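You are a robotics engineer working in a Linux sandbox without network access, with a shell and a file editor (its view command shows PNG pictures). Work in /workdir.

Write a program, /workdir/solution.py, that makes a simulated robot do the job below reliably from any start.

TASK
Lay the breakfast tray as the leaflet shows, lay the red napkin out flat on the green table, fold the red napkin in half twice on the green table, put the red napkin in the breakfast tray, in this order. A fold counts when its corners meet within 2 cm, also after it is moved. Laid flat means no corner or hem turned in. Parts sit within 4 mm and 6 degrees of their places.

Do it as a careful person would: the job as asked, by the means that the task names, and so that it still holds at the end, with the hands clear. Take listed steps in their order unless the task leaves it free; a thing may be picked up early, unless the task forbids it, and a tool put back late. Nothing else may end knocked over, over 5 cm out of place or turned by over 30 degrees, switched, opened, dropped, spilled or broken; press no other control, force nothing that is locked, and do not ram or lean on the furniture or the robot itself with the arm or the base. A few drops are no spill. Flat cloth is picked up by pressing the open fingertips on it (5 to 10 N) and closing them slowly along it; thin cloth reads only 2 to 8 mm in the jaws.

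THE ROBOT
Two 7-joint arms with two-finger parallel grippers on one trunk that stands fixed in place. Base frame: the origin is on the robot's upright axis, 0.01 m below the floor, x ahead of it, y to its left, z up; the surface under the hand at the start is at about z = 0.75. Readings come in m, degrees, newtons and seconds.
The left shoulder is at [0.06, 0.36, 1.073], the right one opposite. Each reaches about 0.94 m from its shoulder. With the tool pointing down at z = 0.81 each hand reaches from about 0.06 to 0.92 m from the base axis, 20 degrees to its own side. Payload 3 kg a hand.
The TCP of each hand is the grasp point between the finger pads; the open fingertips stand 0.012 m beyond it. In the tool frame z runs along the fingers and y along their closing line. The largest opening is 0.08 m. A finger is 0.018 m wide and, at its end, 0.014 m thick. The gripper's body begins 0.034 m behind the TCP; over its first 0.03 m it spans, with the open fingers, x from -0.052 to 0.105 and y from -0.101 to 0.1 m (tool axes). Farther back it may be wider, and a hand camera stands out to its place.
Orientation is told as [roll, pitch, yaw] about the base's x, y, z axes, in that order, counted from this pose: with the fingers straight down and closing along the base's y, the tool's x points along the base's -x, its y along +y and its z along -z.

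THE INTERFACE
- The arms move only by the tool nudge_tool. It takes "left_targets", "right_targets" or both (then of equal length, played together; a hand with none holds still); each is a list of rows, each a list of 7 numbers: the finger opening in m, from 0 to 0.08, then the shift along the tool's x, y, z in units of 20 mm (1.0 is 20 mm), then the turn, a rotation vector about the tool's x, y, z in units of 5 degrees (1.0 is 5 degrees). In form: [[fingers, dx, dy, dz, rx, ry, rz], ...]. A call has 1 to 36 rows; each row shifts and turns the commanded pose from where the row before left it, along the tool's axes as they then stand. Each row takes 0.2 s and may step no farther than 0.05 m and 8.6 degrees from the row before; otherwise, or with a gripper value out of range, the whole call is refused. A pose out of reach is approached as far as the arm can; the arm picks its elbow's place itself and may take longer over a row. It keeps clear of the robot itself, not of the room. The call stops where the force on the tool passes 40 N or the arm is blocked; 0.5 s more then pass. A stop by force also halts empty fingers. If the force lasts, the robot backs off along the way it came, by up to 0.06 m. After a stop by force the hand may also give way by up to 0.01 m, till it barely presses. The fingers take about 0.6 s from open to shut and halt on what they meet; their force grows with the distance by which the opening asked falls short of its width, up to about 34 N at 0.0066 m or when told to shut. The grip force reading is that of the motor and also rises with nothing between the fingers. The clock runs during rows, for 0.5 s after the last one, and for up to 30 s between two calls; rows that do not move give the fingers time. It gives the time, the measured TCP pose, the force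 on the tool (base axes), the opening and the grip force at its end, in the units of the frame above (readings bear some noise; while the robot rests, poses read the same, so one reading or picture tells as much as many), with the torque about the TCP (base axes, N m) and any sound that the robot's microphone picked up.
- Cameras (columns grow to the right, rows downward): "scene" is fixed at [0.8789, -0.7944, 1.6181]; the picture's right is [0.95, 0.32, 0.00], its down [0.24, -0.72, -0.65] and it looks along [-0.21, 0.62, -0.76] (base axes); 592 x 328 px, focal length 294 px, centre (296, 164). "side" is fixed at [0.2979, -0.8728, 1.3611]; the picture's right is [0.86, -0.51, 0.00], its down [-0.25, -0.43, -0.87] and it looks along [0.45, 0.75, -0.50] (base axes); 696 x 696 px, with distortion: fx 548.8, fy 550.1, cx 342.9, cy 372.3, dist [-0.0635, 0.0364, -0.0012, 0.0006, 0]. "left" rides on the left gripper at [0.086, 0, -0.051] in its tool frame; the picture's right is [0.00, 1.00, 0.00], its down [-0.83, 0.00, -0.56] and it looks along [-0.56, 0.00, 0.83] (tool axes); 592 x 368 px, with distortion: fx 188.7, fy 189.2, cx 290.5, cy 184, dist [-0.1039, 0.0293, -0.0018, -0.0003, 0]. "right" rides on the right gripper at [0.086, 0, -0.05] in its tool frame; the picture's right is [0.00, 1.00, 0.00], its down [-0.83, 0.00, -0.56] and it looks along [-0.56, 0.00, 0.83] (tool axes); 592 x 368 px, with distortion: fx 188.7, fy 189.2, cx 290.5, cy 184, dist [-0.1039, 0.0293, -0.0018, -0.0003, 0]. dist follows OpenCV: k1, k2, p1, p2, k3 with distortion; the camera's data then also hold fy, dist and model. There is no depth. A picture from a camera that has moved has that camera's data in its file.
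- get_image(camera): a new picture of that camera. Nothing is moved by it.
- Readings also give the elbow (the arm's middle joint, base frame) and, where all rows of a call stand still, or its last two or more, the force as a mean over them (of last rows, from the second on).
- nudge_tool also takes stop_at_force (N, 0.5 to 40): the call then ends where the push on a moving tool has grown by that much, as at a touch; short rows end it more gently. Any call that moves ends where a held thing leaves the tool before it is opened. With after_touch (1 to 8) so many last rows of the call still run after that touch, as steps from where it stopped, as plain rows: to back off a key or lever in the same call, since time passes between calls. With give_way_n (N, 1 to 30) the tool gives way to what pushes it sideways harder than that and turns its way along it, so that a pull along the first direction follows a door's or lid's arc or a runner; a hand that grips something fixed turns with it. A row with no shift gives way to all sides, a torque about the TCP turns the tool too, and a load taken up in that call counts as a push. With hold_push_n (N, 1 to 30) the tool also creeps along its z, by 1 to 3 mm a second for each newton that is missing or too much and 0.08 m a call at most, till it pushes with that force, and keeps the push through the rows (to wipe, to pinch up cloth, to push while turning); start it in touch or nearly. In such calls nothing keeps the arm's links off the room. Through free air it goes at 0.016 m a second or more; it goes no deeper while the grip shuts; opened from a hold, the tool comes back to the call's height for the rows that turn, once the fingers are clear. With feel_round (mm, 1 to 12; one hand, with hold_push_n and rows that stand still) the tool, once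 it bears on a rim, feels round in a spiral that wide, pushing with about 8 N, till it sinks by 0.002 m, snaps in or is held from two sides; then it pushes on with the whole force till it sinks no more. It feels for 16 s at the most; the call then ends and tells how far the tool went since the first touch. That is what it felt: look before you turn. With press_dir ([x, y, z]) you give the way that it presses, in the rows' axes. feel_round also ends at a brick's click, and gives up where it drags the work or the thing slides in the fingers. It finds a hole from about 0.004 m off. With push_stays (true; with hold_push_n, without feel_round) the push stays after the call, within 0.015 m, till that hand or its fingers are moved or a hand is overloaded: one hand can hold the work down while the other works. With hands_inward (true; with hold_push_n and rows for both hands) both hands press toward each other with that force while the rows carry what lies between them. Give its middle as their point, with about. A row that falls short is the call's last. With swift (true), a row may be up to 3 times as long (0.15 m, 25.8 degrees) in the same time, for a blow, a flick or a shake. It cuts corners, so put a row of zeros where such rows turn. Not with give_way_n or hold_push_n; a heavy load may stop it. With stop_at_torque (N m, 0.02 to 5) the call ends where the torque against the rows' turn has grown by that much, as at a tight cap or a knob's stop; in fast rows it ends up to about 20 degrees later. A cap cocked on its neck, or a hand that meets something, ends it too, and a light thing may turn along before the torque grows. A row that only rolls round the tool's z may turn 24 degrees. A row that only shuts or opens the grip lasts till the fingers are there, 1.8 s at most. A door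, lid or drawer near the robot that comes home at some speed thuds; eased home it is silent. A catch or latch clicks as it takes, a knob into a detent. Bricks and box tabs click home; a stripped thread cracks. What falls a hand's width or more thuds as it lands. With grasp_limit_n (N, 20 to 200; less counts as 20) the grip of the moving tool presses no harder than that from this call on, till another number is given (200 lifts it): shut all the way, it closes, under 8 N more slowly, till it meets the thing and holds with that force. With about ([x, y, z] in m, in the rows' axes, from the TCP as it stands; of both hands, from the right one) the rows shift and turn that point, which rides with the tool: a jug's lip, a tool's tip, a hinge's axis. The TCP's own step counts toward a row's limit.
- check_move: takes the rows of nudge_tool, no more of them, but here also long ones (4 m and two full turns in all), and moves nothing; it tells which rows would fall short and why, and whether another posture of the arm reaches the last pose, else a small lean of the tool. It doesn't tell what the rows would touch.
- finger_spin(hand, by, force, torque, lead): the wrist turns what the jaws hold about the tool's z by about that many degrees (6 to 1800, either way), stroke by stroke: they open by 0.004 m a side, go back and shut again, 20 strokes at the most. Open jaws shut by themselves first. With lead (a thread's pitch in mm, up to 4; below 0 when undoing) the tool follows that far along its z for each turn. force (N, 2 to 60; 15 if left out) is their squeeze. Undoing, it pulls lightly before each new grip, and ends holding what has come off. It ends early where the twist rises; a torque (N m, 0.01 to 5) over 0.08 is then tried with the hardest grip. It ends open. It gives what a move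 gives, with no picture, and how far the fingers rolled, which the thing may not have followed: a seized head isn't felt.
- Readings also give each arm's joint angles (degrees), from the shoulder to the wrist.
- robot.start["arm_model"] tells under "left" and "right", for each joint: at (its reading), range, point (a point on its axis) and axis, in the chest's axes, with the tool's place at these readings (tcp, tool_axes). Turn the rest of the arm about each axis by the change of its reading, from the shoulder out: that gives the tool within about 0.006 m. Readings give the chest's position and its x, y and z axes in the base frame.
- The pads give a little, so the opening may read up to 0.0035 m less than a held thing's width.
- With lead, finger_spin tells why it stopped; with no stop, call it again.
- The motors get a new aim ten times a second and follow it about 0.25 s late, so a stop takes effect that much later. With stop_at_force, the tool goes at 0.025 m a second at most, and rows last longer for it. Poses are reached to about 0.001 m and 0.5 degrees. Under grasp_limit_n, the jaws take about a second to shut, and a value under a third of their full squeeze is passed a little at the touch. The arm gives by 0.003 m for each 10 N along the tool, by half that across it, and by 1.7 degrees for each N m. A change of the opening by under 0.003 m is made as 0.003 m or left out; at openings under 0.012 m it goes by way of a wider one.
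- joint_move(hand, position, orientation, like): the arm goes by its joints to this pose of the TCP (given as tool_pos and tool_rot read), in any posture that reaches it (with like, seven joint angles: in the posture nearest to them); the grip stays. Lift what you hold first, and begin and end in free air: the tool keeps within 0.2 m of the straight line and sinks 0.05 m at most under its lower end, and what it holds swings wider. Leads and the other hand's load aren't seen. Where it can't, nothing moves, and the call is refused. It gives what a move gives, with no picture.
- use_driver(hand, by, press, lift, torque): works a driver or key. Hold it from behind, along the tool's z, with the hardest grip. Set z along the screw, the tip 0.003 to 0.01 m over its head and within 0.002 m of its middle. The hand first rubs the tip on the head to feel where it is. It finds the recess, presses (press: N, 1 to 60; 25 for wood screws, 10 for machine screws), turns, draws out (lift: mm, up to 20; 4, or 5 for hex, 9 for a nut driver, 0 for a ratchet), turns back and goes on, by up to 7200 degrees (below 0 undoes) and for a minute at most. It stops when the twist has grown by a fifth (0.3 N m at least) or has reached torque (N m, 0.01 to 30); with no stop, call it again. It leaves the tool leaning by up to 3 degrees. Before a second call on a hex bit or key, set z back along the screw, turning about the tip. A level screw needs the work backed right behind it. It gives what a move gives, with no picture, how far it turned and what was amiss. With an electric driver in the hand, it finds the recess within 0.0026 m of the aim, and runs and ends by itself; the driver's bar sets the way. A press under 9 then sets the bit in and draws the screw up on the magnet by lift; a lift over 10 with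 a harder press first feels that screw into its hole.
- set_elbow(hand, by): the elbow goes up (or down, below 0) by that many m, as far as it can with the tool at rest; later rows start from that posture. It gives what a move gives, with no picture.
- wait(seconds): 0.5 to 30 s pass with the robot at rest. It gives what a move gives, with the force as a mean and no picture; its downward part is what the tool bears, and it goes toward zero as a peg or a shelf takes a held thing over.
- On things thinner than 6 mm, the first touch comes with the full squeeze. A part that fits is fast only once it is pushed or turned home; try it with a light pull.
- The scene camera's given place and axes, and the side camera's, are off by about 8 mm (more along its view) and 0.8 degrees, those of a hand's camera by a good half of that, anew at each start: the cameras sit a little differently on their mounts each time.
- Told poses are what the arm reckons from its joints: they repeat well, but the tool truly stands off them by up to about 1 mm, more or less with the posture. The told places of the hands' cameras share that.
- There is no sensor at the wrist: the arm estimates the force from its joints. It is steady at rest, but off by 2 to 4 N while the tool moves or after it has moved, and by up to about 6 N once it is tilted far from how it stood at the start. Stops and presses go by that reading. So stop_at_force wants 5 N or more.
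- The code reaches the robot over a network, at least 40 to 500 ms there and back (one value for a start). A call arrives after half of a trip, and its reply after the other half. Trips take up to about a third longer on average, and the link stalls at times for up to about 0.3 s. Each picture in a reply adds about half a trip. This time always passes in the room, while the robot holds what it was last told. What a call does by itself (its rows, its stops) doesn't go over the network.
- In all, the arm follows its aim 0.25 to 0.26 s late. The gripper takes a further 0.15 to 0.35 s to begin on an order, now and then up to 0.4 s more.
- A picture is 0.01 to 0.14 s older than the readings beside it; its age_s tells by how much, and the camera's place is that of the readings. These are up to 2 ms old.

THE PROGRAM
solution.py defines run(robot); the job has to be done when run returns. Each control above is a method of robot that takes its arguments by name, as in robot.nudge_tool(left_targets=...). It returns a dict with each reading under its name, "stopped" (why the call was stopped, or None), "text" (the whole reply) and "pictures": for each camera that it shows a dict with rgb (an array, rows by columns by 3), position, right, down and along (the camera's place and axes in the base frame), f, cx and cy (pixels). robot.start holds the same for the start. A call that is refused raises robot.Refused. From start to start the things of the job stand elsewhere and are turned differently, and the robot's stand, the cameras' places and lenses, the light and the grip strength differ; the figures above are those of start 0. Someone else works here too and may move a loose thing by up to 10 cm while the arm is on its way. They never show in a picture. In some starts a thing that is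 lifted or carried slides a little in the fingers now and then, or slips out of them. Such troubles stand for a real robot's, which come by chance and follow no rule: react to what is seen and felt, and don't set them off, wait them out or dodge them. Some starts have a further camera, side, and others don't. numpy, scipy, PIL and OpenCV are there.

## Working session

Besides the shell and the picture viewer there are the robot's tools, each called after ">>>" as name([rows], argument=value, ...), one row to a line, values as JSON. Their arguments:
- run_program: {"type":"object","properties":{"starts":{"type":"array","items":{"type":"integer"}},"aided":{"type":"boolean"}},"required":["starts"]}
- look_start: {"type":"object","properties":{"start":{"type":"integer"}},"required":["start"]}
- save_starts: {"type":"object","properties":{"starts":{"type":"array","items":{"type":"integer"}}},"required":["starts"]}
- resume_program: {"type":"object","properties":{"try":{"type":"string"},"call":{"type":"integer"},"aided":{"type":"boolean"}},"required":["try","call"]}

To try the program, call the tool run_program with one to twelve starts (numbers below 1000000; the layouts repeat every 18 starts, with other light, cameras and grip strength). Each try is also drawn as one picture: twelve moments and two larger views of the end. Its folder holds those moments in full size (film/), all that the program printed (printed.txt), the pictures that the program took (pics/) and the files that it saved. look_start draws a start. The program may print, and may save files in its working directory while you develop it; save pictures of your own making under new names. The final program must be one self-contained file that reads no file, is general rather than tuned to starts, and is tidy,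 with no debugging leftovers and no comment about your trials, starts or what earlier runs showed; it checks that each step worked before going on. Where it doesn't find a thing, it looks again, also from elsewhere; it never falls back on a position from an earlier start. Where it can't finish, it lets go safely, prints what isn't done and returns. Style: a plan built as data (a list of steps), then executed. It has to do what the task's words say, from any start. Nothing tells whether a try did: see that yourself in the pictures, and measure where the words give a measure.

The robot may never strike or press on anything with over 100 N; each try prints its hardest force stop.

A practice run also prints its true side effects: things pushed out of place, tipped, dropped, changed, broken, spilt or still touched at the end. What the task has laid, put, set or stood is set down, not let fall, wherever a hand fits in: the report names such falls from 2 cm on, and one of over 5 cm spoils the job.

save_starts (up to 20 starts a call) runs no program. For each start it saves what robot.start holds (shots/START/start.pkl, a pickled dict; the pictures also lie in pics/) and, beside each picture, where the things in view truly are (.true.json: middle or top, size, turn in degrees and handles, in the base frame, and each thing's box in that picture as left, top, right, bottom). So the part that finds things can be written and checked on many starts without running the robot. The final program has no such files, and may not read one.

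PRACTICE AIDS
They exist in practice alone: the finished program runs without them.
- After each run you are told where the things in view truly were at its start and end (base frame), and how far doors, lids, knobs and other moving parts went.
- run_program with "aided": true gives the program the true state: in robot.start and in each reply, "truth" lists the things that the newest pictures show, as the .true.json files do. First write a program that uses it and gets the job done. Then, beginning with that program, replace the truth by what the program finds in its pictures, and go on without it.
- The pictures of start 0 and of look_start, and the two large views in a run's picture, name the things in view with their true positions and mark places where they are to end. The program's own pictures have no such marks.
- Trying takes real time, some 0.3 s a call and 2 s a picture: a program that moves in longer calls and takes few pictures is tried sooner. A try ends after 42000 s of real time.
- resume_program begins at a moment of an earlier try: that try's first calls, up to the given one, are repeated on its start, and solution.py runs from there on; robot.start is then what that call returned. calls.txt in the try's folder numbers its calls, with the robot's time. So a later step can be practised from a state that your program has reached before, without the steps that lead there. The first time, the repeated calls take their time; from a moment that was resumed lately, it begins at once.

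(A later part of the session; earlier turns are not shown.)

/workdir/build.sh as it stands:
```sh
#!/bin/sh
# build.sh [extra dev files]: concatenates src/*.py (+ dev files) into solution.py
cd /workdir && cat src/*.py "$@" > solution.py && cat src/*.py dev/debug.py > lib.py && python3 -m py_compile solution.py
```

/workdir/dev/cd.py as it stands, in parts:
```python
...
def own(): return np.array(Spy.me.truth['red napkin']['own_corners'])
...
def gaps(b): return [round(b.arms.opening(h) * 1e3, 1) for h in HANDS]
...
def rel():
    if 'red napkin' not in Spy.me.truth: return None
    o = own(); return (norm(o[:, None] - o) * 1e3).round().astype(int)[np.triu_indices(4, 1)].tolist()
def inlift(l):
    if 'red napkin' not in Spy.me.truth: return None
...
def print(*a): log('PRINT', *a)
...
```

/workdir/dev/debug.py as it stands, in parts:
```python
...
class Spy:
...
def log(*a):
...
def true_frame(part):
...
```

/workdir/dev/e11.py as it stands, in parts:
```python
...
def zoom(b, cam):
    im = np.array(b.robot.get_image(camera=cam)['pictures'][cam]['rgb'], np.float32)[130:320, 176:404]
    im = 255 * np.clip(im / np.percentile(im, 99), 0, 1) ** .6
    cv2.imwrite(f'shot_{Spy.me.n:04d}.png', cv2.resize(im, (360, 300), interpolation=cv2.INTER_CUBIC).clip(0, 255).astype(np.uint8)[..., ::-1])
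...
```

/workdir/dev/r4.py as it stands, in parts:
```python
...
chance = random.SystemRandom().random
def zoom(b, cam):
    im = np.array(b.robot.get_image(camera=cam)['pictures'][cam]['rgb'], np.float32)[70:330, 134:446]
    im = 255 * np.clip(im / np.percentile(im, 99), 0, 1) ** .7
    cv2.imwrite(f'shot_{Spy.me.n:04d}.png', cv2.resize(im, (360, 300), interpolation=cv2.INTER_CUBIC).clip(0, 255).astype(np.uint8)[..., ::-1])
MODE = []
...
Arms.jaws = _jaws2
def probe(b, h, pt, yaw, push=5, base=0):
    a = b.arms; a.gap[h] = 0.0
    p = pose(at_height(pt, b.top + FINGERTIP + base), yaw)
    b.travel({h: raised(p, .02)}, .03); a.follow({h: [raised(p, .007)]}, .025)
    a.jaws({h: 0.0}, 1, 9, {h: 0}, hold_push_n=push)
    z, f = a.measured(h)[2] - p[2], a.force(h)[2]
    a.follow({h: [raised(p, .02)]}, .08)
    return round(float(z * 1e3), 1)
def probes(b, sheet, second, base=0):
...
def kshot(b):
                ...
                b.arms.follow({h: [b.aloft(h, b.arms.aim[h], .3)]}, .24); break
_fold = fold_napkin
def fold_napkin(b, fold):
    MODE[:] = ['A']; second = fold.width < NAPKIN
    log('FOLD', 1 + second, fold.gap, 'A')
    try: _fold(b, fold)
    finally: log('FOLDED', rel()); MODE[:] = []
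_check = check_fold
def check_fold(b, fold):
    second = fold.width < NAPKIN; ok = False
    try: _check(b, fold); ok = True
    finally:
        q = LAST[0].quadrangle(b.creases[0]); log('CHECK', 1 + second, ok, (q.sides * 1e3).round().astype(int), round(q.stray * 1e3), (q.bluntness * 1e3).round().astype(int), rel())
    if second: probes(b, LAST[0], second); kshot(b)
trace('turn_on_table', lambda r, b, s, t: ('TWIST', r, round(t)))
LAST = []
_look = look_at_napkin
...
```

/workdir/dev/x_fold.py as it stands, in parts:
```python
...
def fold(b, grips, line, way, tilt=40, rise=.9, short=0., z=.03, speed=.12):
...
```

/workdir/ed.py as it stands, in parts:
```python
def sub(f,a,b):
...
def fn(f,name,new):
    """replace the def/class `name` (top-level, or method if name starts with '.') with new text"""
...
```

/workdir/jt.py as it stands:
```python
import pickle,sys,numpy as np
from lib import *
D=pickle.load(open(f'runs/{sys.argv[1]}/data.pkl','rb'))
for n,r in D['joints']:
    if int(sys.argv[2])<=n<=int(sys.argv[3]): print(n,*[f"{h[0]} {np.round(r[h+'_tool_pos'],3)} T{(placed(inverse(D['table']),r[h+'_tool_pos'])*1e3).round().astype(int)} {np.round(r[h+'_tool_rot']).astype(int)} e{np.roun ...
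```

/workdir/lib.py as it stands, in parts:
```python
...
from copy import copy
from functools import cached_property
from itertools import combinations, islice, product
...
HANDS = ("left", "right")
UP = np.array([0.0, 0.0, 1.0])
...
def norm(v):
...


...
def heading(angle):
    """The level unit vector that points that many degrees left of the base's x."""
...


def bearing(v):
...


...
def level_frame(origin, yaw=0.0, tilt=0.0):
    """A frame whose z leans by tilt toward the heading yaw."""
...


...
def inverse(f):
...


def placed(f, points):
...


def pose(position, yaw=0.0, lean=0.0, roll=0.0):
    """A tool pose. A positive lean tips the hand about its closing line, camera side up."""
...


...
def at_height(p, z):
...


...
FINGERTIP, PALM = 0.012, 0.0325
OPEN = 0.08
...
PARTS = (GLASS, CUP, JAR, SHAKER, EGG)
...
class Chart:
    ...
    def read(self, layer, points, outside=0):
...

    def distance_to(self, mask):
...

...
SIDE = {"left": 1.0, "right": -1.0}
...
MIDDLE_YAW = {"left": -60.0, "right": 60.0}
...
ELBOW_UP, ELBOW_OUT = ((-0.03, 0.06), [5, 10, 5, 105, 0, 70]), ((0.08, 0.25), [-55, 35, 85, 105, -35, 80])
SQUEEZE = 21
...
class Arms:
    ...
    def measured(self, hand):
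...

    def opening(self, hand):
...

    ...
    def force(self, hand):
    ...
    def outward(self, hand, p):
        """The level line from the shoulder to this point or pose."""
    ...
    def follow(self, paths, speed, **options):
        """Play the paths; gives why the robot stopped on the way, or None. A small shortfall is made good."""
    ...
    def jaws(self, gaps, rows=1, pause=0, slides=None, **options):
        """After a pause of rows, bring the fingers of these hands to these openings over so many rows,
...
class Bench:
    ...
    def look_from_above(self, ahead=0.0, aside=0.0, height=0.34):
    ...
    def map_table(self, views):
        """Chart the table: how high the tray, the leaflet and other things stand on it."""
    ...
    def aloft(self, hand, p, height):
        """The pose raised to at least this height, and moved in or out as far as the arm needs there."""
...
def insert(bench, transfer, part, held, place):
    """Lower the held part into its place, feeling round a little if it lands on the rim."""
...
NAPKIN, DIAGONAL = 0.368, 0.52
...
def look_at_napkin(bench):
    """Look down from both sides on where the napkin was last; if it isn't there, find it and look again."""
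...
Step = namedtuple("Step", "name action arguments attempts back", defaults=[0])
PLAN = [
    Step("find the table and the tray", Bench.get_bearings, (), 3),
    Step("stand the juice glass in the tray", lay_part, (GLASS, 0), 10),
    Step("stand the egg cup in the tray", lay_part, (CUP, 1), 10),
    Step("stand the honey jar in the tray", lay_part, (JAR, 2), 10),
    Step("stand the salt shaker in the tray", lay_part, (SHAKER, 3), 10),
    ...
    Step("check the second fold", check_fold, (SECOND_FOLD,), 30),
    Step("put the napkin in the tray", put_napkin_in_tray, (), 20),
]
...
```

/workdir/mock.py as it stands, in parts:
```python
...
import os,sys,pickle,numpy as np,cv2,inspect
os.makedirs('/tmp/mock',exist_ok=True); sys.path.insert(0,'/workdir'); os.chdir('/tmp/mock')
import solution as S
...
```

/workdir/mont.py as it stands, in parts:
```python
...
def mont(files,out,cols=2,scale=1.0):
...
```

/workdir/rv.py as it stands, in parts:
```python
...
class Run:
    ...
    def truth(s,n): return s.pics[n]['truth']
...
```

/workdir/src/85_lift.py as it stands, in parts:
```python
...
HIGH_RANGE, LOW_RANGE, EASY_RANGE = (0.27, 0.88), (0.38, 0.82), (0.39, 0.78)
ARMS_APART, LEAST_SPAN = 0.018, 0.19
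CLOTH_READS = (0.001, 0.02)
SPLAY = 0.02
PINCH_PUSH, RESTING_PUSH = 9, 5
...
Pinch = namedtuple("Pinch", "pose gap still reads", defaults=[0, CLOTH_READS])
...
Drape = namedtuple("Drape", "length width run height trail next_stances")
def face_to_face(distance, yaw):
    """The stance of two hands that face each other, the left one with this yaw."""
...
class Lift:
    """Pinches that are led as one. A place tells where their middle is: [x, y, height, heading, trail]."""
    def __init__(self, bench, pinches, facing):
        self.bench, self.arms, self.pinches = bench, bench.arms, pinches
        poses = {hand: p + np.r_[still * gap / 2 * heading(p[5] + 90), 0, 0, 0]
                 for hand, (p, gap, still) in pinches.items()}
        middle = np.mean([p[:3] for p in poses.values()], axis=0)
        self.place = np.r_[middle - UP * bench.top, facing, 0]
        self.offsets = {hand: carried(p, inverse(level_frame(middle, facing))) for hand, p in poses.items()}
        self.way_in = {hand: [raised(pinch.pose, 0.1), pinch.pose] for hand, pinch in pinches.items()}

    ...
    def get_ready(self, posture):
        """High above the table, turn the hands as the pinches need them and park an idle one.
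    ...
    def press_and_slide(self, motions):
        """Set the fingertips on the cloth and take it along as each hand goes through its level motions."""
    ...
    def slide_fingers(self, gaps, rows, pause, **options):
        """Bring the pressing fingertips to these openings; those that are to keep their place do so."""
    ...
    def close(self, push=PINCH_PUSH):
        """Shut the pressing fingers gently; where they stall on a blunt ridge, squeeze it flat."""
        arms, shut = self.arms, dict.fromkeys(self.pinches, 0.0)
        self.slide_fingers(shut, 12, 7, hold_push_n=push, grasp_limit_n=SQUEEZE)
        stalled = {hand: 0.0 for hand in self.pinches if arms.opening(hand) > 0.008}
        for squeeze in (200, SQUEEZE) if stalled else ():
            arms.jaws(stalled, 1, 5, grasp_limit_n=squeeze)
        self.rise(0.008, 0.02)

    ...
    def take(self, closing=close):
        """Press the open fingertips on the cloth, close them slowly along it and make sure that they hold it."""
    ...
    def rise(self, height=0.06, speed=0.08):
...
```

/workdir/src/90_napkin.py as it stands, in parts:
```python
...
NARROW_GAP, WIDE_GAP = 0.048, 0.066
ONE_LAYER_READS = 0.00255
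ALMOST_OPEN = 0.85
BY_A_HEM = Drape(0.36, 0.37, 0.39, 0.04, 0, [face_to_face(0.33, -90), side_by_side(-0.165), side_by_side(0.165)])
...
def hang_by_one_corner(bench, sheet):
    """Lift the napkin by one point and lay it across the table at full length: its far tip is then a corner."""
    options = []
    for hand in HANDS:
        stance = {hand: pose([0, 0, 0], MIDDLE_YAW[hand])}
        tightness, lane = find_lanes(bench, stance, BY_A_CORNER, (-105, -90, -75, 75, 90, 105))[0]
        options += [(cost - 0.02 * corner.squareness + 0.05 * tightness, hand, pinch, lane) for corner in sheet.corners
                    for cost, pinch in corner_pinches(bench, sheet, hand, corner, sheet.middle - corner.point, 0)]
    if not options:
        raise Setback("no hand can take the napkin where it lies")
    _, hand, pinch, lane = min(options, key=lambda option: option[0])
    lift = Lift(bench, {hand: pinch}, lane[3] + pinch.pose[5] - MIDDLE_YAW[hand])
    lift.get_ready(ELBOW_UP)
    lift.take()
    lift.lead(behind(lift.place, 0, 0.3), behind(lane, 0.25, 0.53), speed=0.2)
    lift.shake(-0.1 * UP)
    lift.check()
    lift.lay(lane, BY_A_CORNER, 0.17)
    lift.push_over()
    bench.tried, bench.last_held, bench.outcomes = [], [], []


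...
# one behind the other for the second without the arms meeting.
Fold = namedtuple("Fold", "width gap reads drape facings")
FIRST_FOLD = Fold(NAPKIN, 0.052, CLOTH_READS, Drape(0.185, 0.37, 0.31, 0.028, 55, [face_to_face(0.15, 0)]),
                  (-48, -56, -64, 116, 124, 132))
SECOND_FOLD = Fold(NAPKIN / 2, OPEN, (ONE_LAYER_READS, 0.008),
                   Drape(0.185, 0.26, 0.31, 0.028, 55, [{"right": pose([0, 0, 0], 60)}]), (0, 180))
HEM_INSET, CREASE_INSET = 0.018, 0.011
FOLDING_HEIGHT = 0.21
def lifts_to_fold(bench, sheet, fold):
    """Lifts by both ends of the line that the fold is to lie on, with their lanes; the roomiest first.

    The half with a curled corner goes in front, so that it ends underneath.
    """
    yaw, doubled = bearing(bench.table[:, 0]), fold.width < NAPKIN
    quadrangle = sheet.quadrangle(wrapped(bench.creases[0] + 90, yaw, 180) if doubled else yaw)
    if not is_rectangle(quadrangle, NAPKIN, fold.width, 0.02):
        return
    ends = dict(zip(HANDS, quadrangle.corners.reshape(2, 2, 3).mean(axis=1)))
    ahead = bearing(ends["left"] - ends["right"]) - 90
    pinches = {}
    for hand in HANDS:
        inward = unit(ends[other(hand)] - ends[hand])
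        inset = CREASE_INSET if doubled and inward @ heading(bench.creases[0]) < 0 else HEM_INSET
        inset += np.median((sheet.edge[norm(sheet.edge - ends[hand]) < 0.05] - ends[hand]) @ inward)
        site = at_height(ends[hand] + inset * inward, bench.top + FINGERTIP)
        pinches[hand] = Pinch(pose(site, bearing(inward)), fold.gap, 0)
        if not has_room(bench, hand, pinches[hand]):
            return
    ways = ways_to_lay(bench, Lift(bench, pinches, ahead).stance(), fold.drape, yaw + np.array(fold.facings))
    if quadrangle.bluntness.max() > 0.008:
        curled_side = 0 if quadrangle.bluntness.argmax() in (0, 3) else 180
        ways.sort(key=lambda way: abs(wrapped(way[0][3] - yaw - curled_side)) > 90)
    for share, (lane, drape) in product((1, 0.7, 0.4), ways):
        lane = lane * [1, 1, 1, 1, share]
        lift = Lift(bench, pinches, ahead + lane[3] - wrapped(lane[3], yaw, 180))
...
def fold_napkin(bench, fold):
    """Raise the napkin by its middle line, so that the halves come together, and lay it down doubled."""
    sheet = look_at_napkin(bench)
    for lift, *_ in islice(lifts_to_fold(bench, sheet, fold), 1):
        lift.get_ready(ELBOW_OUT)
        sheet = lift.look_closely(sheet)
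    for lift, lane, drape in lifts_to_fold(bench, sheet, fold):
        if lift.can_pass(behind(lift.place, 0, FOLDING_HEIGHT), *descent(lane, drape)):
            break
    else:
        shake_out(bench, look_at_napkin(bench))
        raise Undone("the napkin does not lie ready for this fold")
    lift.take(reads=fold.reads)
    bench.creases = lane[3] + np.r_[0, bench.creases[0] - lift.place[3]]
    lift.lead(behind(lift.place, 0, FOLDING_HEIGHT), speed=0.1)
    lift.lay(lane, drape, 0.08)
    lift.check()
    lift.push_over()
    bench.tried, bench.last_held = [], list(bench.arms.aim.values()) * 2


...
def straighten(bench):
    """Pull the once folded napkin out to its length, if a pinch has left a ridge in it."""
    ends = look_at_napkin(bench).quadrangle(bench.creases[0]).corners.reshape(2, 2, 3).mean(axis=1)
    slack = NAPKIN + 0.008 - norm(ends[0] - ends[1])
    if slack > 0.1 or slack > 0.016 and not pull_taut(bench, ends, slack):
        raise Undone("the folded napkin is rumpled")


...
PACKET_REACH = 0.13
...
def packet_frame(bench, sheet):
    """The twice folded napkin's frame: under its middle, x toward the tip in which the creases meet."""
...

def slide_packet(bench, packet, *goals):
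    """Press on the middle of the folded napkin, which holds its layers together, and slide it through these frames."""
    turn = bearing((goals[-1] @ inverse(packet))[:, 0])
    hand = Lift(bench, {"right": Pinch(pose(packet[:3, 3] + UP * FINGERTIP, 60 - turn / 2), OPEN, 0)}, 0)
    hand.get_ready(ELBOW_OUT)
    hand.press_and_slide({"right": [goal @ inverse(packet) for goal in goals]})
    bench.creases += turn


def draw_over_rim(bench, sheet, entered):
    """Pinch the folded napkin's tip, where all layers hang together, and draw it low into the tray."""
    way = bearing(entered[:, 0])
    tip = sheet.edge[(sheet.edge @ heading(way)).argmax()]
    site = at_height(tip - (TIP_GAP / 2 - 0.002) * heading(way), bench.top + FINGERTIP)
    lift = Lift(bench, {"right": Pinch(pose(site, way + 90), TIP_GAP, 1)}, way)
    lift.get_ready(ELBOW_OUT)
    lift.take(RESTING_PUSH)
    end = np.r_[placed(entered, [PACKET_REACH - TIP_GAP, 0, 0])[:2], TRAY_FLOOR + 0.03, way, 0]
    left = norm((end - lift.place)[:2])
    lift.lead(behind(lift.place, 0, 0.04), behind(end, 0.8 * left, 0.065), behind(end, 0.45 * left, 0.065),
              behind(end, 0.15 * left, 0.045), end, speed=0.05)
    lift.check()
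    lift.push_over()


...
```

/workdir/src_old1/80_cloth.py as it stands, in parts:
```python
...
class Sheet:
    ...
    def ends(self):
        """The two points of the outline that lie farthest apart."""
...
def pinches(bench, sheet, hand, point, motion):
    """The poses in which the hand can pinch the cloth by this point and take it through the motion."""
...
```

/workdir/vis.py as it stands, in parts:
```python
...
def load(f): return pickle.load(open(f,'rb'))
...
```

```bash
cd /workdir && cat > /tmp/e.py <<'EOF'
import sys; sys.path.insert(0,'/workdir')
from ed import *
L='src/85_lift.py'; N='src/90_napkin.py'; P='src/95_plan.py'
sub(L,'''        poses = {hand: p + np.r_[still * gap / 2 * heading(p[5] + 90), 0, 0, 0]
                 for hand, (p, gap, still) in pinches.items()}''','''        poses = {hand: p + np.r_[still * gap / 2 * heading(p[5] + 90), 0, 0, 0]
                 for hand, (p, gap, still, _) in pinches.items()}''')
sub(N,'''Fold = namedtuple("Fold", "width gap reads drape facings")
FIRST_FOLD = Fold(NAPKIN, 0.052, CLOTH_READS, Drape(0.185, 0.37, 0.31, 0.028, 55, [face_to_face(0.15, 0)]),
                  (-48, -56, -64, 116, 124, 132))
SECOND_FOLD = Fold(NAPKIN / 2, OPEN, (ONE_LAYER_READS, 0.008),
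                   Drape(0.185, 0.26, 0.31, 0.028, 55, [{"right": pose([0, 0, 0], 60)}]), (0, 180))''','''Fold = namedtuple("Fold", "width gap closing drape facings")
FIRST_FOLD = Fold(NAPKIN, 0.052, Lift.close, Drape(0.185, 0.37, 0.31, 0.028, 55, [face_to_face(0.15, 0)]),
                  (-48, -56, -64, 116, 124, 132))
SECOND_FOLD = Fold(NAPKIN / 2, OPEN, Lift.gather, Drape(0.175, 0.26, 0.31, 0.028, 55, [{"right": pose([0, 0, 0], 60)}]),
                   (0, 180))''')
sub(N,'''        inset = CREASE_INSET if doubled and inward @ heading(bench.creases[0]) < 0 else HEM_INSET
        inset += np.median((sheet.edge[norm(sheet.edge - ends[hand]) < 0.05] - ends[hand]) @ inward)
        site = at_height(ends[hand] + inset * inward, bench.top + FINGERTIP)
        pinches[hand] = Pinch(pose(site, bearing(inward)), fold.gap, 0)
''','''        on_crease = doubled and inward @ heading(bench.creases[0]) < 0
        inset = np.median((sheet.edge[norm(sheet.edge - ends[hand]) < 0.05] - ends[hand]) @ inward)
        site = ends[hand] + (inset + (CREASE_INSET if on_crease else HEM_INSET)) * inward + aside
        reads = (ONE_LAYER_READS if doubled and not on_crease else CLOTH_READS[0], STALLED_READS)
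        pinches[hand] = Pinch(pose(at_height(site, bench.top + FINGERTIP), bearing(inward)), fold.gap, 0, reads)
''')
sub(N,'''    pinches = {}
    for hand in HANDS:
        inward''','''    pinches, aside = {}, (0, 0.003, -0.003)[len(bench.tried) % 3] * heading(ahead)
    for hand in HANDS:
        inward''')
sub(N,"    The half with a curled corner goes in front, so that it ends underneath.\n","    The half with a curled corner goes in front, so that it ends underneath. After a miss, the fingers shift a little.\n")
sub(N,"lift.take(reads=fold.reads)","lift.take(fold.closing)")
sub(N,"lift.take(RESTING_PUSH)","lift.take(partial(Lift.close, push=RESTING_PUSH))")
sub('src/10_base.py',"from functools import cached_property","from functools import cached_property, partial")
sub(L,"CLOTH_READS = (0.001, 0.02)\n","CLOTH_READS, ONE_LAYER_READS, STALLED_READS = (0.001, 0.02), 0.00255, 0.008\n")
sub(L,"arms.opening(hand) > 0.008}","arms.opening(hand) > STALLED_READS}")
sub(N,"ONE_LAYER_READS = 0.00255\n","")
sub(N,"            bench.outcomes = []\n            return","            bench.tried, bench.outcomes = [], []\n            return")
sub(N,"    if slack > 0.1 or slack > 0.016","    if len(bench.tried) > 2 or slack > 0.1 or slack > 0.016")
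sub(N,'''def draw_over_rim(''','''def comb_corners(bench):
    """Slide the folded napkin's loose corners out over the table's edge and back, so that none stays tucked under."""
    def room_on_way(spot):
        return bench.chart.read(off_things, np.linspace(packet[:3, 3], spot[:3, 3], 5)[1:]).min()

    packet = packet_frame(bench, look_at_napkin(bench))
    off_things = bench.chart.distance_to(bench.fixed > 0)
    spot = max((bench.table @ level_frame([PACKET_REACH + 0.02 - bench.table_half[0], along, 0])
                for along in np.arange(-0.3, 0.3, 0.02)), key=room_on_way)
    slide_packet(bench, packet, spot, spot @ level_frame([-0.02 - PACKET_REACH / 2, 0, 0]), spot)


def draw_over_rim(''')
sub(N,"    bench.creases += turn\n","    bench.creases, bench.napkin = bench.creases + turn, goals[-1][:3, 3]\n")
sub(P,'''    Step("put the napkin in the tray"''','''    Step("comb the napkin's corners out", comb_corners, (), 30),
    Step("check the folded napkin", check_fold, (SECOND_FOLD,), 30),
    Step("put the napkin in the tray"''')
EOF
python3 /tmp/e.py && ./build.sh && cat > /tmp/a.py <<'EOF'
import sys; sys.path.insert(0,'/workdir')
from lib import *
import glob
seen={}
for f in sorted(glob.glob('runs/0[579]*_start*/data.pkl')):
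    s=int(f.split('start')[1].split('/')[0])
    if s in seen: continue
    D=pickle.load(open(f,'rb')); T=D['table']
    if T is None: continue
    seen[s]=1; p=placed(T,[-.285,.085,0])
    print(s,p[:2].round(2),round(norm(p[:2]-[.06,-.36]),2),end=' | ')
EOF
python3 /tmp/a.py; cat mock.py | head -60
```

```text
7 [ 0.37 -0.06] 0.43 | 0 [0.47 0.11] 0.62 | 1 [ 0.37 -0.14] 0.37 | 20 [0.34 0.02] 0.48 | 27 [0.36 0.01] 0.47 | 28 [ 0.28 -0.25] 0.24 | 3 [0.31 0.01] 0.44 | 31 [0.43 0.13] 0.62 | 32 [0.49 0.  ] 0.56 | 34 [ 0.33 -0.16] 0.34 | 35 [0.47 0.11] 0.62 | 6 [ 0.44 -0.01] 0.52 | 37 [ 0.37 -0.14] 0.38 | 38 [0.34 0.02] 0.48 | 39 [ 0.42 -0.09] 0.45 | 40 [0.47 0.09] 0.61 | 41 [ 0.4  -0.01] 0.49 | 42 [ 0.44 -0.01] 0.52 | 44 [ 0.37 -0.01] 0.47 | 45 [0.36 0.  ] 0.47 | 46 [ 0.28 -0.05] 0.38 | 36 [0.48 0.11] 0.63 | 43 [ 0.37 -0.06] 0.44 | 47 [0.33 0.06] 0.5 | 48 [0.33 0.02] 0.47 | 49 [0.43 0.13] 0.62 | 50 [0.49 0.  ] 0.56 | 51 [0.49 0.01] 0.57 | 53 [0.46 0.11] 0.62 | 54 [0.48 0.11] 0.63 | 55 [ 0.37 -0.14] 0.38 | 57 [ 0.42 -0.09] 0.45 | 61 [ 0.37 -0.06] 0.43 | 64 [ 0.53 -0.01] 0.59 | 66 [0.33 0.02] 0.47 | 68 [0.49 0.01] 0.57 | 69 [0.34 0.02] 0.48 | 70 [ 0.33 -0.16] 0.34 | 71 [0.47 0.11] 0.62 | """smoke test of the napkin stage of solution.py with a kinematic fake robot"""
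import os,sys,pickle,numpy as np,cv2,inspect
os.makedirs('/tmp/mock',exist_ok=True); sys.path.insert(0,'/workdir'); os.chdir('/tmp/mock')
import solution as S
from solution import *
D=pickle.load(open('/workdir/runs/015_start8/data.pkl','rb')); P0=[p for p in D['pics'].values() if p['cam']=='left'][0]
def rect(f,x0,x1,w): return placed(f,[[x1,w/2,0],[x0,w/2,0],[x0,-w/2,0],[x1,-w/2,0]])
class R:
    class Refused(Exception): pass
    def __init__(s):
        s.f={h:tool_frame(pose([.5,.25*SIDE[h],1.0])) for h in HANDS}; s.g=dict.fromkeys(HANDS,.08); s.cloth=rect(D['table']@level_frame([-.14,.1,0]),-.1,.1,.3); s.start=s.wait()
        K=np.array([[P0['f'],0,P0['cx']-.5],[0,P0['fy'],P0['cy']-.5],[0,0,1]]); px=np.indices((368,592))[::-1].reshape(2,-1).T.astype(float)
        s.rays=np.c_[cv2.undistortPoints(px[:,None],K,np.array(P0['dist'],float))[:,0],np.ones(len(px))]
    def wait(s,**k):
        r={'time_s':0,'text':'time_s','stopped':None,'chest axes':np.eye(3),'chest position':[0,0,1.073],'truth':[dict(name='red napkin',own_corners=s.cloth,lies_open=1,centre=s.cloth.mean(0),top_z=.75)]}
        for h in HANDS: p=tool_pose(s.f[h]); r.update({h+'_tool_pos':p[:3],h+'_tool_rot':p[3:],h+'_finger_gap':max(s.g[h],.003),h+'_force':[0,0,0],h+'_elbow':[.1,.36*SIDE[h],1.3],h+'_joint angles':[0]*7})
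        return r
    def joint_move(s,**k): return s.wait()
    def set_elbow(s,**k): return s.wait()
    def check_move(s,**k): return {'text':''}
    def nudge_tool(s,**k):
        n={len(k[h+'_targets']) for h in HANDS if h+'_targets' in k}; assert len(n)==1 and 0<max(n)<=36
        for h in HANDS:
            f0=s.f[h]
            for r in k.get(h+'_targets',[]):
                r=np.array(r); m=3 if k.get('swift') else 1; assert 0<=r[0]<=.08 and norm(r[1:4])*.02<=.05*m and norm(r[4:])*5<=8.6*m,r
                s.g[h]=r[0]; s.f[h]=s.f[h]@frame(Rotation.from_rotvec(r[4:]*5,degrees=True).as_matrix(),r[1:4]*.02)
            if h+'_targets' in k and k.get('hold_push_n') and s.g[h]==.08: s.cloth=placed(s.f[h]@inverse(f0),s.cloth)
        return s.wait()
    def get_image(s,camera):
        h=camera if camera in HANDS else 'left'; t,e=D['mount'][h]; c=s.f[h]@t; ct=c@shifted(np.eye(4),e); d=s.rays@ct[:3,:3].T
        p=ct[:3,3]+d*((D['table'][2,3]-ct[2,3])/np.minimum(d[:,2],-1e-3))[:,None]; im=np.full((len(p),3),120,np.uint8)
        for q,col in ((rect(D['table'],-.35,.35,.99),(100,130,95)),(rect(D['tray'],-.158,.158,.248),(140,80,45)),(rect(D['table']@level_frame([.2,-.2,0]),-.1,.1,.42),(220,210,200)),(s.cloth,(200,50,50))):
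            im[np.all([np.cross(b-a,p-a)[:,2]>0 for a,b in zip(q,np.roll(q,-1,0))],0)]=col
        r=s.wait(); r['pictures']={camera:dict({k:P0[k] for k in ('f','fy','cx','cy','dist')},rgb=im.reshape(368,592,3),position=c[:3,3],right=c[:3,0],down=c[:3,1],along=c[:3,2])}; return r
r=R()
def bearings(b):
    for h in HANDS: b.arms.mount[h].error=D['mount'][h][1]
    b.table,b.table_half,b.tray=D['table'],D['half'],D['tray']; b.map_table(b.look_from_above())
_lay=Lift.lay
def lay(l,lane,d,*a): _lay(l,lane,d,*a); r.cloth=rect(level_frame([*lane[:2],l.bench.top],lane[3]),.015-d.length,.015,.185 if d.width==SECOND_FOLD.drape.width else .364)
Lift.lay=lay
_un=Lift.push_over
def un(l,*a):
    _un(l,*a)
    if len(l.pinches)==1: r.cloth=rect(D['tray']@level_frame([-.03,0,0],45),-.09,.09,.18)
Lift.push_over=un
S.PLAN[:]=[Step('b',bearings,(),1)]+[s._replace(attempts=2) for s in S.PLAN if 'napkin' in s.name and 'off' not in s.name]
S.run(r)
if os.path.exists('log.txt'): os.system("grep -A12 -E 'Traceback' log.txt | tail -8; grep -E 'PRINT|END' log.txt | cut -c1-150; rm log.txt")
```

```bash
cd /workdir && cat > /tmp/e.py <<'EOF'
import sys; sys.path.insert(0,'/workdir')
from ed import *
N='src/90_napkin.py'
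fn(N,'slide_packet','''
def slide_packet(bench, packet, *goals):
    """Press on the middle of the folded napkin, which holds its layers together, and slide it through these frames."""
    def comfort(hand):
        stretches = [norm(bench.arms.outward(hand, where[:3, 3])) for where in (packet, *goals)]
        return min(min(stretches) - EASY_RANGE[0], EASY_RANGE[1] - max(stretches), 0.05) - 0.03 * SIDE[hand]

    hand, turn = max(HANDS, key=comfort), bearing((goals[-1] @ inverse(packet))[:, 0])
    press = Lift(bench, {hand: Pinch(pose(packet[:3, 3] + UP * FINGERTIP, MIDDLE_YAW[hand] - turn / 2), OPEN)}, 0)
    press.get_ready(ELBOW_OUT)
    press.press_and_slide({hand: [goal @ inverse(packet) for goal in goals]})
    bench.creases, bench.napkin = bench.creases + turn, goals[-1][:3, 3]
''')
s=open('dev/r4.py').read()
a=s.index('def probe('); b=s.index('_fold = fold_napkin')
s=s[:a]+s[b:]
s=s.replace("    if second: probes(b, LAST[0], second); kshot(b)\n","")
s=s.replace("MODE[:] = ['A']; second = fold.width < NAPKIN\n    log('FOLD', 1 + second, fold.gap, 'A')","second = fold.width < NAPKIN; MODE[:] = [os.environ.get('V') or VARIANTS[int(chance() * len(VARIANTS))]]\n    if second: fold = fold._replace(closing=gather)\n    log('FOLD', 1 + second, len(b.tried), MODE[0])")
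s=s.replace("_fold = fold_napkin\n",'''VARIANTS = 'BC'
def gather(l):
    b, a = l.bench, l.arms; to = lambda g: dict.fromkeys(HANDS, g); O = [h for h in HANDS if l.pinches[h].reads[0] > .002][0]
    l.slide_fingers(to(.022), 8, 7, hold_push_n=PINCH_PUSH, grasp_limit_n=SQUEEZE); zoom(b, O); log('FS', O, inlift(l), gaps(b))
    l.rise(.017, .02)
    if MODE[0] == 'C':
        a.jaws(to(.0035), 4); log('FL', gaps(b))
        if max(gaps(b)) < 8: l.rise(-.011, .02); log('FD', gaps(b), [round(float(a.measured(h)[2] - b.top) * 1e3, 1) for h in HANDS], [float(a.force(h)[2]) for h in HANDS])
    a.jaws(to(0.0), 4); zoom(b, O); log('F1', inlift(l), gaps(b))
_lead = Lift.lead
def _lead2(l, *p, **k):
    _lead(l, *p, **k)
    if MODE and p[-1][2] == FOLDING_HEIGHT: log('FH', inlift(l), gaps(l.bench))
Lift.lead = _lead2
_fold = fold_napkin
''')
s=s.replace("""    try: _check(b, fold); ok = True
    finally:
        q =""","""    try: _check(b, fold); ok = True
    except Undone:
        if second and max(rel()) <= 20: ok = 'kept'
        else: raise
    finally:
        q =""")
s=s.replace("[70:330, 134:446]","[130:320, 176:404]")
open('dev/r5.py','w').write(s)
open('dev/e14.py','w').write('''
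def resume_strip(b):
    D = pickle.load(open(f'/workdir/runs/{SRC}/data.pkl', 'rb'))
    for h in HANDS: b.arms.mount[h].error = D['mount'][h][1]
    b.table, b.table_half, b.tray = D['table'], D['half'], D['tray']
    b.arms.follow({h: [b.aloft(h, b.arms.aim[h], .3)] for h in HANDS}, .2)
    b.map_table(b.look_from_above()); c = np.array(Spy.me.truth['red napkin']['centre']); b.napkin = at_height(c, b.top)
    b.parts = {p: true_frame(p) for p in PARTS}; b.laid = set(PARTS)
    b.creases = np.r_[bearing(c - own().mean(axis=0)), 0]
SRC = '092_start57'; VARIANTS = 'C'
PLAN[:] = [Step('resume', resume_strip, (), 1)] + PLAN[[s.name for s in PLAN].index('fold the napkin in half again'):] + [PLAN[7]]
def free_hands(b): raise TimeUp
''')
EOF
python3 /tmp/e.py; ./build.sh dev/debug.py dev/cd.py dev/r5.py && OMP_NUM_THREADS=1 timeout 500 python3 mock.py; ./build.sh dev/debug.py dev/cd.py dev/r5.py dev/e14.py; tail -12 dev/cd.py
```

```text
[178 0s] PRINT put the napkin in the tray: again
[350 0s] PRINT lay the napkin out flat: the napkin does not lie flat
[353 0s] PRINT not done: lay the napkin out flat
[353 0s] PRINT not done: fold the napkin in half
[353 0s] PRINT not done: straighten the folded napkin
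[353 0s] PRINT not done: fold the napkin in half again
[353 0s] PRINT not done: comb the napkin's corners out
[353 0s] PRINT not done: check the folded napkin
[353 0s] PRINT not done: put the napkin in the tray
[353 0s] END real 31
def closeup(b, h, pt, yaw, z=.05):
    b.arms.gap[h] = OPEN
    b.travel({h: pose(at_height(pt, b.top + z) + .02 * heading(yaw), yaw)}, .08); shot(b, h)
class TimeUp(Exception): pass
def time_limit(seconds):
    look = globals()['look_at_napkin']
    def limited(b):
        s = look(b)
        if Spy.me.t > seconds or os.path.exists('/workdir/dev/STOP'): raise TimeUp
        return s
    globals()['look_at_napkin'] = limited
def inframe(f): return (placed(inverse(f), own()) * 1e3).round().astype(int).tolist()
```

>>> resume_program(try="092_start57", call=345, aided=true)

```text
start 57: the program ran to its end; ended at 799 s after 80 calls; force stops 0; side effects: none; picture: runs/110_start57/film.png
truly, at the start (base frame, m): blue juice glass middle [0.822, 0.163, 0.784], turned -35.0 degrees; white egg cup middle [0.513, 0.113, 0.769], turned -177.0 degrees; small honey jar middle [0.625, 0.07, 0.766], turned 128.0 degrees; salt shaker middle [0.408, 0.079, 0.775], turned 156.0 degrees; white egg middle [0.696, 0.129, 0.763], turned -167.0 degrees; red napkin middle [0.656, -0.207, 0.765], its own corners [[0.631, -0.09, 0.763], [0.567, -0.216, 0.746], [0.634, -0.255, 0.767], [0.748, -0.198, 0.743]], 26% lying open; green table top [0.705, -0.159, 0.743], turned -87.0 degrees; breakfast tray top [0.537, -0.492, 0.749], turned -87.0 degrees; egg rest middle [0.435, 0.239, 0.75], turned -87.0 degrees; breakfast tray middle [0.571, -0.49, 0.752], turned -87.0 degrees
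truly, at the end (base frame, m): blue juice glass middle [0.683, -0.408, 0.79], turned -33.0 degrees; white egg cup middle [0.687, -0.466, 0.775], turned 65.0 degrees; small honey jar middle [0.691, -0.523, 0.772], turned 175.0 degrees; salt shaker middle [0.696, -0.576, 0.781], turned -158.0 degrees; white egg middle [0.687, -0.466, 0.813], turned 155.0 degrees; red napkin middle [0.533, -0.497, 0.751], its own corners [[0.43, -0.418, 0.749], [0.457, -0.427, 0.752], [0.446, -0.409, 0.751], [0.43, -0.412, 0.75]], 27% lying open; green table top [0.705, -0.159, 0.743], turned -87.0 degrees; breakfast tray top [0.534, -0.498, 0.749], turned -86.0 degrees; breakfast tray middle [0.568, -0.496, 0.752], turned -86.0 degrees; breakfast tray leaflet middle [0.896, -0.401, 0.875], turned -89.0 degrees; egg rest middle [0.435, 0.239, 0.75], turned -87.0 degrees
```

```bash
cd /workdir; grep -v "sheet" runs/110_start57/log.txt | sed 's/,//g' | cut -c1-190 | head -50
```

```text
[7 640s] FOLD 2 0 C
[15 649s] F0 [[184 -94 2] [-177 -84 2] [-190 -94 1] [187 -97 1]]
[19 665s] FS right [[157 -94 2] [-149 -87 2] [-161 -97 1] [161 -96 1]] [20.1 21.4]
[21 674s] FL [2.8 4.0]
[22 676s] FD [2.8 4.0] [22.5 19.3] [15.5 5.7]
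[24 678s] F1 [[147 -95 2] [-139 -91 2] [-147 -100 1] [151 -96 1]] [2.8 3.4]
[24 678s] PINCH l gap 0.08 2.8 [-128 338] yaw -61 lean 0 sw 15
[24 678s] PINCH r gap 0.08 3.4 [-56 196] yaw 119 lean 0 sw 17
[25 680s] FH [[11 -99 45] [-12 -93 52] [-12 -101 42] [9 -99 43]] [2.8 3.4]
[28 692s] lay ([-107 159] 3 'run130' [3.1 4.0] [[-140 -97 1] [-137 -90 4] [-149 -92 2] [-147 -96 2]])
[31 698s] push_over [[-137 -99 1] [-135 -91 4] [-147 -93 2] [-145 -98 2]]
[31 698s] FOLDED [9 11 8 13 13 5]
[34 701s] CHECK 2 kept [188 189 193 184] 1 [4 4 4 7] [9 11 8 13 13 5]
[37 703s] packet_frame ('PACKET' [9 11 8 13 13 5])
[43 722s] slide_packet ([[-129 -6 1] [-120 -2 4] [-130 4 2] [-133 -1 2]] [11 10 6 12 13 5])
[46 726s] CHECK 2 True [184 191 188 186] 1 [1 5 4 6] [11 10 6 12 13 5]
[49 728s] packet_frame ('PACKET' [11 10 6 12 13 5])
[58 751s] slide_packet ([[-128 -6 1] [-119 0 4] [-131 5 2] [-132 0 2]] [11 11 7 13 13 5])
[66 769s] PINCH r gap 0.055 3.4 [-196 -134] yaw 3 lean 0 sw 17
[70 781s] push_over [[-192 -44 29] [-171 -29 21] [-189 -25 29] [-195 -39 31]]
[70 781s] draw_over_rim ([[-117 -44 29] [-96 -29 21] [-114 -25 29] [-120 -39 31]] [27 19 6 20 29 16])
[72 784s] packet_frame ('PACKET' [27 19 6 20 29 16])
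[78 796s] slide_packet ([[-131 -7 7] [-105 3 10] [-125 10 9] [-135 -3 8]] [29 18 6 21 31 16])
[80 799s] packet_frame ('PACKET' [29 18 6 21 31 16])
[80 799s] CYCLE [29 18 6 21 31 16]
[80 799s] RSS 238
[80 799s] PRINT put the napkin in the tray: again
[80 799s] END real 401
```

```bash
cd /workdir && ls runs/110_start57/ runs/110_start57/pics runs/110_start57/film | head -80 | tr '\n' ' '; cat mont.py; grep -n "TRAY_" src/20_shapes.py | head; sed -n 56,80p runs/110_start57/calls.txt | head -0; python3 jt.py 110_start57 62 78 | cut -c75-200
```

```text
runs/110_start57/: calls.txt data.pkl film film.png log.txt pics printed.txt shot_0019.png shot_0024.png solution.py top_0010.png top_0014.png top_0034.png top_0037.png top_0046.png top_0049.png top_0060.png top_0072.png top_0080.png  runs/110_start57/film: 00_630s.png 01_630s.png 02_665s.png 03_665s.png 04_701s.png 05_701s.png 06_738s.png 07_738s.png 08_778s.png 09_778s.png 10_799s.png 11_799s.png  runs/110_start57/pics: 393_left.json 393_left.png 394_right.json 394_right.png 397_left.json 397_left.png 398_right.json 398_right.png 400_left.json 400_left.png 401_right.json 401_right.png 404_left.json 404_left.png 405_right.json 405_right.png 411_right.json 411_right.png 416_right.json 416_right.png 426_left.json 426_left.png 427_right.json 427_right.png 429_left.json 429_left.png 430_right.json 430_right.png 438_left.json 438_left.png 439_right.json 439_right.png 441_left.json 441_left.png 442_right.json 442_right.png 444_right.json 444_right.png 454_right.json 454_right.png 467_right.json 467_right.png 475_right.json 475_right.png import sys,glob
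from PIL import Image
def mont(files,out,cols=2,scale=1.0):
    ims=[Image.open(f).convert('RGB') if isinstance(f,str) else Image.fromarray(f) for f in files]
    ims=[i.resize((int(i.width*scale),int(i.height*scale)),Image.BICUBIC) for i in ims]
    w=max(i.width for i in ims);h=max(i.height for i in ims)
    M=Image.new('RGB',(w*min(cols,len(ims)),h*((len(ims)+cols-1)//cols)))
    for k,i in enumerate(ims): M.paste(i,((k%cols)*w,(k//cols)*h))
    M.save(out)
if __name__=='__main__':
    mont(sys.argv[3:],'/workdir/pics/a.png',int(sys.argv[1]),float(sys.argv[2]))
26:TRAY_HALF = np.array([0.158, 0.124])
27:TRAY_TOP, TRAY_FLOOR = 0.018, 0.006
28:TRAY_BED, TRAY_BED_HALF = np.array([-0.034, 0.0, TRAY_FLOOR]), 0.118
58:        depth, half = abs(out[:2]) @ TRAY_HALF, abs(along[:2]) @ TRAY_HALF - 0.01
59:        middle = out * depth + UP * (0.0 if eye @ out > depth else TRAY_TOP)
65:    rims = [(circle(radius, TRAY_TOP, 28), [x, y, 0]) for x, y, radius in WELLS]
 2 -2  0] r [ 0.549 -0.158  0.942] T[-158   10  200] [0 0 3] e[ 0.23 -0.45  1.34] F[-1 -1  0]
 1 -1  0] r [ 0.516 -0.303  0.794] T[-198 -134   52] [0 0 3] e[ 0.24 -0.51  1.3 ] F[-2 -1  0]
 0 -1  0] r [ 0.517 -0.304  0.759] T[-197 -134   17] [0 0 3] e[ 0.27 -0.51  1.28] F[-1  0  1]
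 1 -1  0] r [ 0.517 -0.276  0.758] T[-196 -107   15] [0 0 3] e[ 0.28 -0.5   1.27] F[ 0 -2  5]
 1 -1  0] r [ 0.516 -0.276  0.764] T[-197 -106   22] [0 0 3] e[ 0.27 -0.5   1.28] F[ 0  0 -1]
 0 -1  0] r [ 0.53  -0.556  0.777] T[-197 -387   35] [0 0 3] e[ 0.18 -0.59  1.27] F[-2  0  0]
 0 -1  0] r [ 0.53  -0.556  0.777] T[-196 -387   35] [0 0 3] e[ 0.18 -0.59  1.27] F[-2 -1  1]
 0 -1  1] r [ 0.532 -0.596  0.773] T[-196 -426   31] [0 0 3] e[ 0.18 -0.6   1.26] F[1 0 2]
 0 -1  0] r [ 0.532 -0.596  0.831] T[-197 -427   89] [0 0 3] e[ 0.15 -0.58  1.3 ] F[-1  0 -1]
 2 -1  2] r [ 0.573 -0.45   0.942] T[-148 -283  199] [ 0 20 48] e[ 0.2  -0.51  1.33] F[-1 -1  0]
1 0 1] r [ 0.573 -0.451  0.942] T[-148 -284  200] [ 0  0 41] e[ 0.15 -0.54  1.33] F[ 0 -1  0]
0 0 0] r [ 0.512 -0.488  0.793] T[-211 -318   51] [ 0  0 41] e[ 0.17 -0.58  1.29] F[-2  0  0]
1 1 0] r [ 0.512 -0.489  0.764] T[-211 -319   22] [ 0  0 41] e[ 0.19 -0.59  1.27] F[-2  0  2]
1 1 0] r [ 0.512 -0.489  0.764] T[-211 -319   22] [ 0  0 41] e[ 0.19 -0.59  1.27] F[-2  0  5]
1 1 0] r [ 0.534 -0.497  0.764] T[-189 -328   22] [ 0  0 78] e[ 0.19 -0.6   1.25] F[-2  0  3]
1 0 0] r [ 0.534 -0.498  0.822] T[-190 -329   80] [ 0  0 78] e[ 0.16 -0.58  1.29] F[0 0 0]
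```

```bash
cd /workdir && R=runs/110_start57; python3 - <<'EOF'
from mont import mont
from PIL import Image
import numpy as np
R='runs/110_start57/'
ims=[np.array(Image.open(R+'pics/'+n).convert('RGB'))[20:320,130:470] for n in ('454_right.png','467_right.png','475_right.png')]
mont(ims,'pics/a.png',3,2)
EOF
```

```text
(no output)
```

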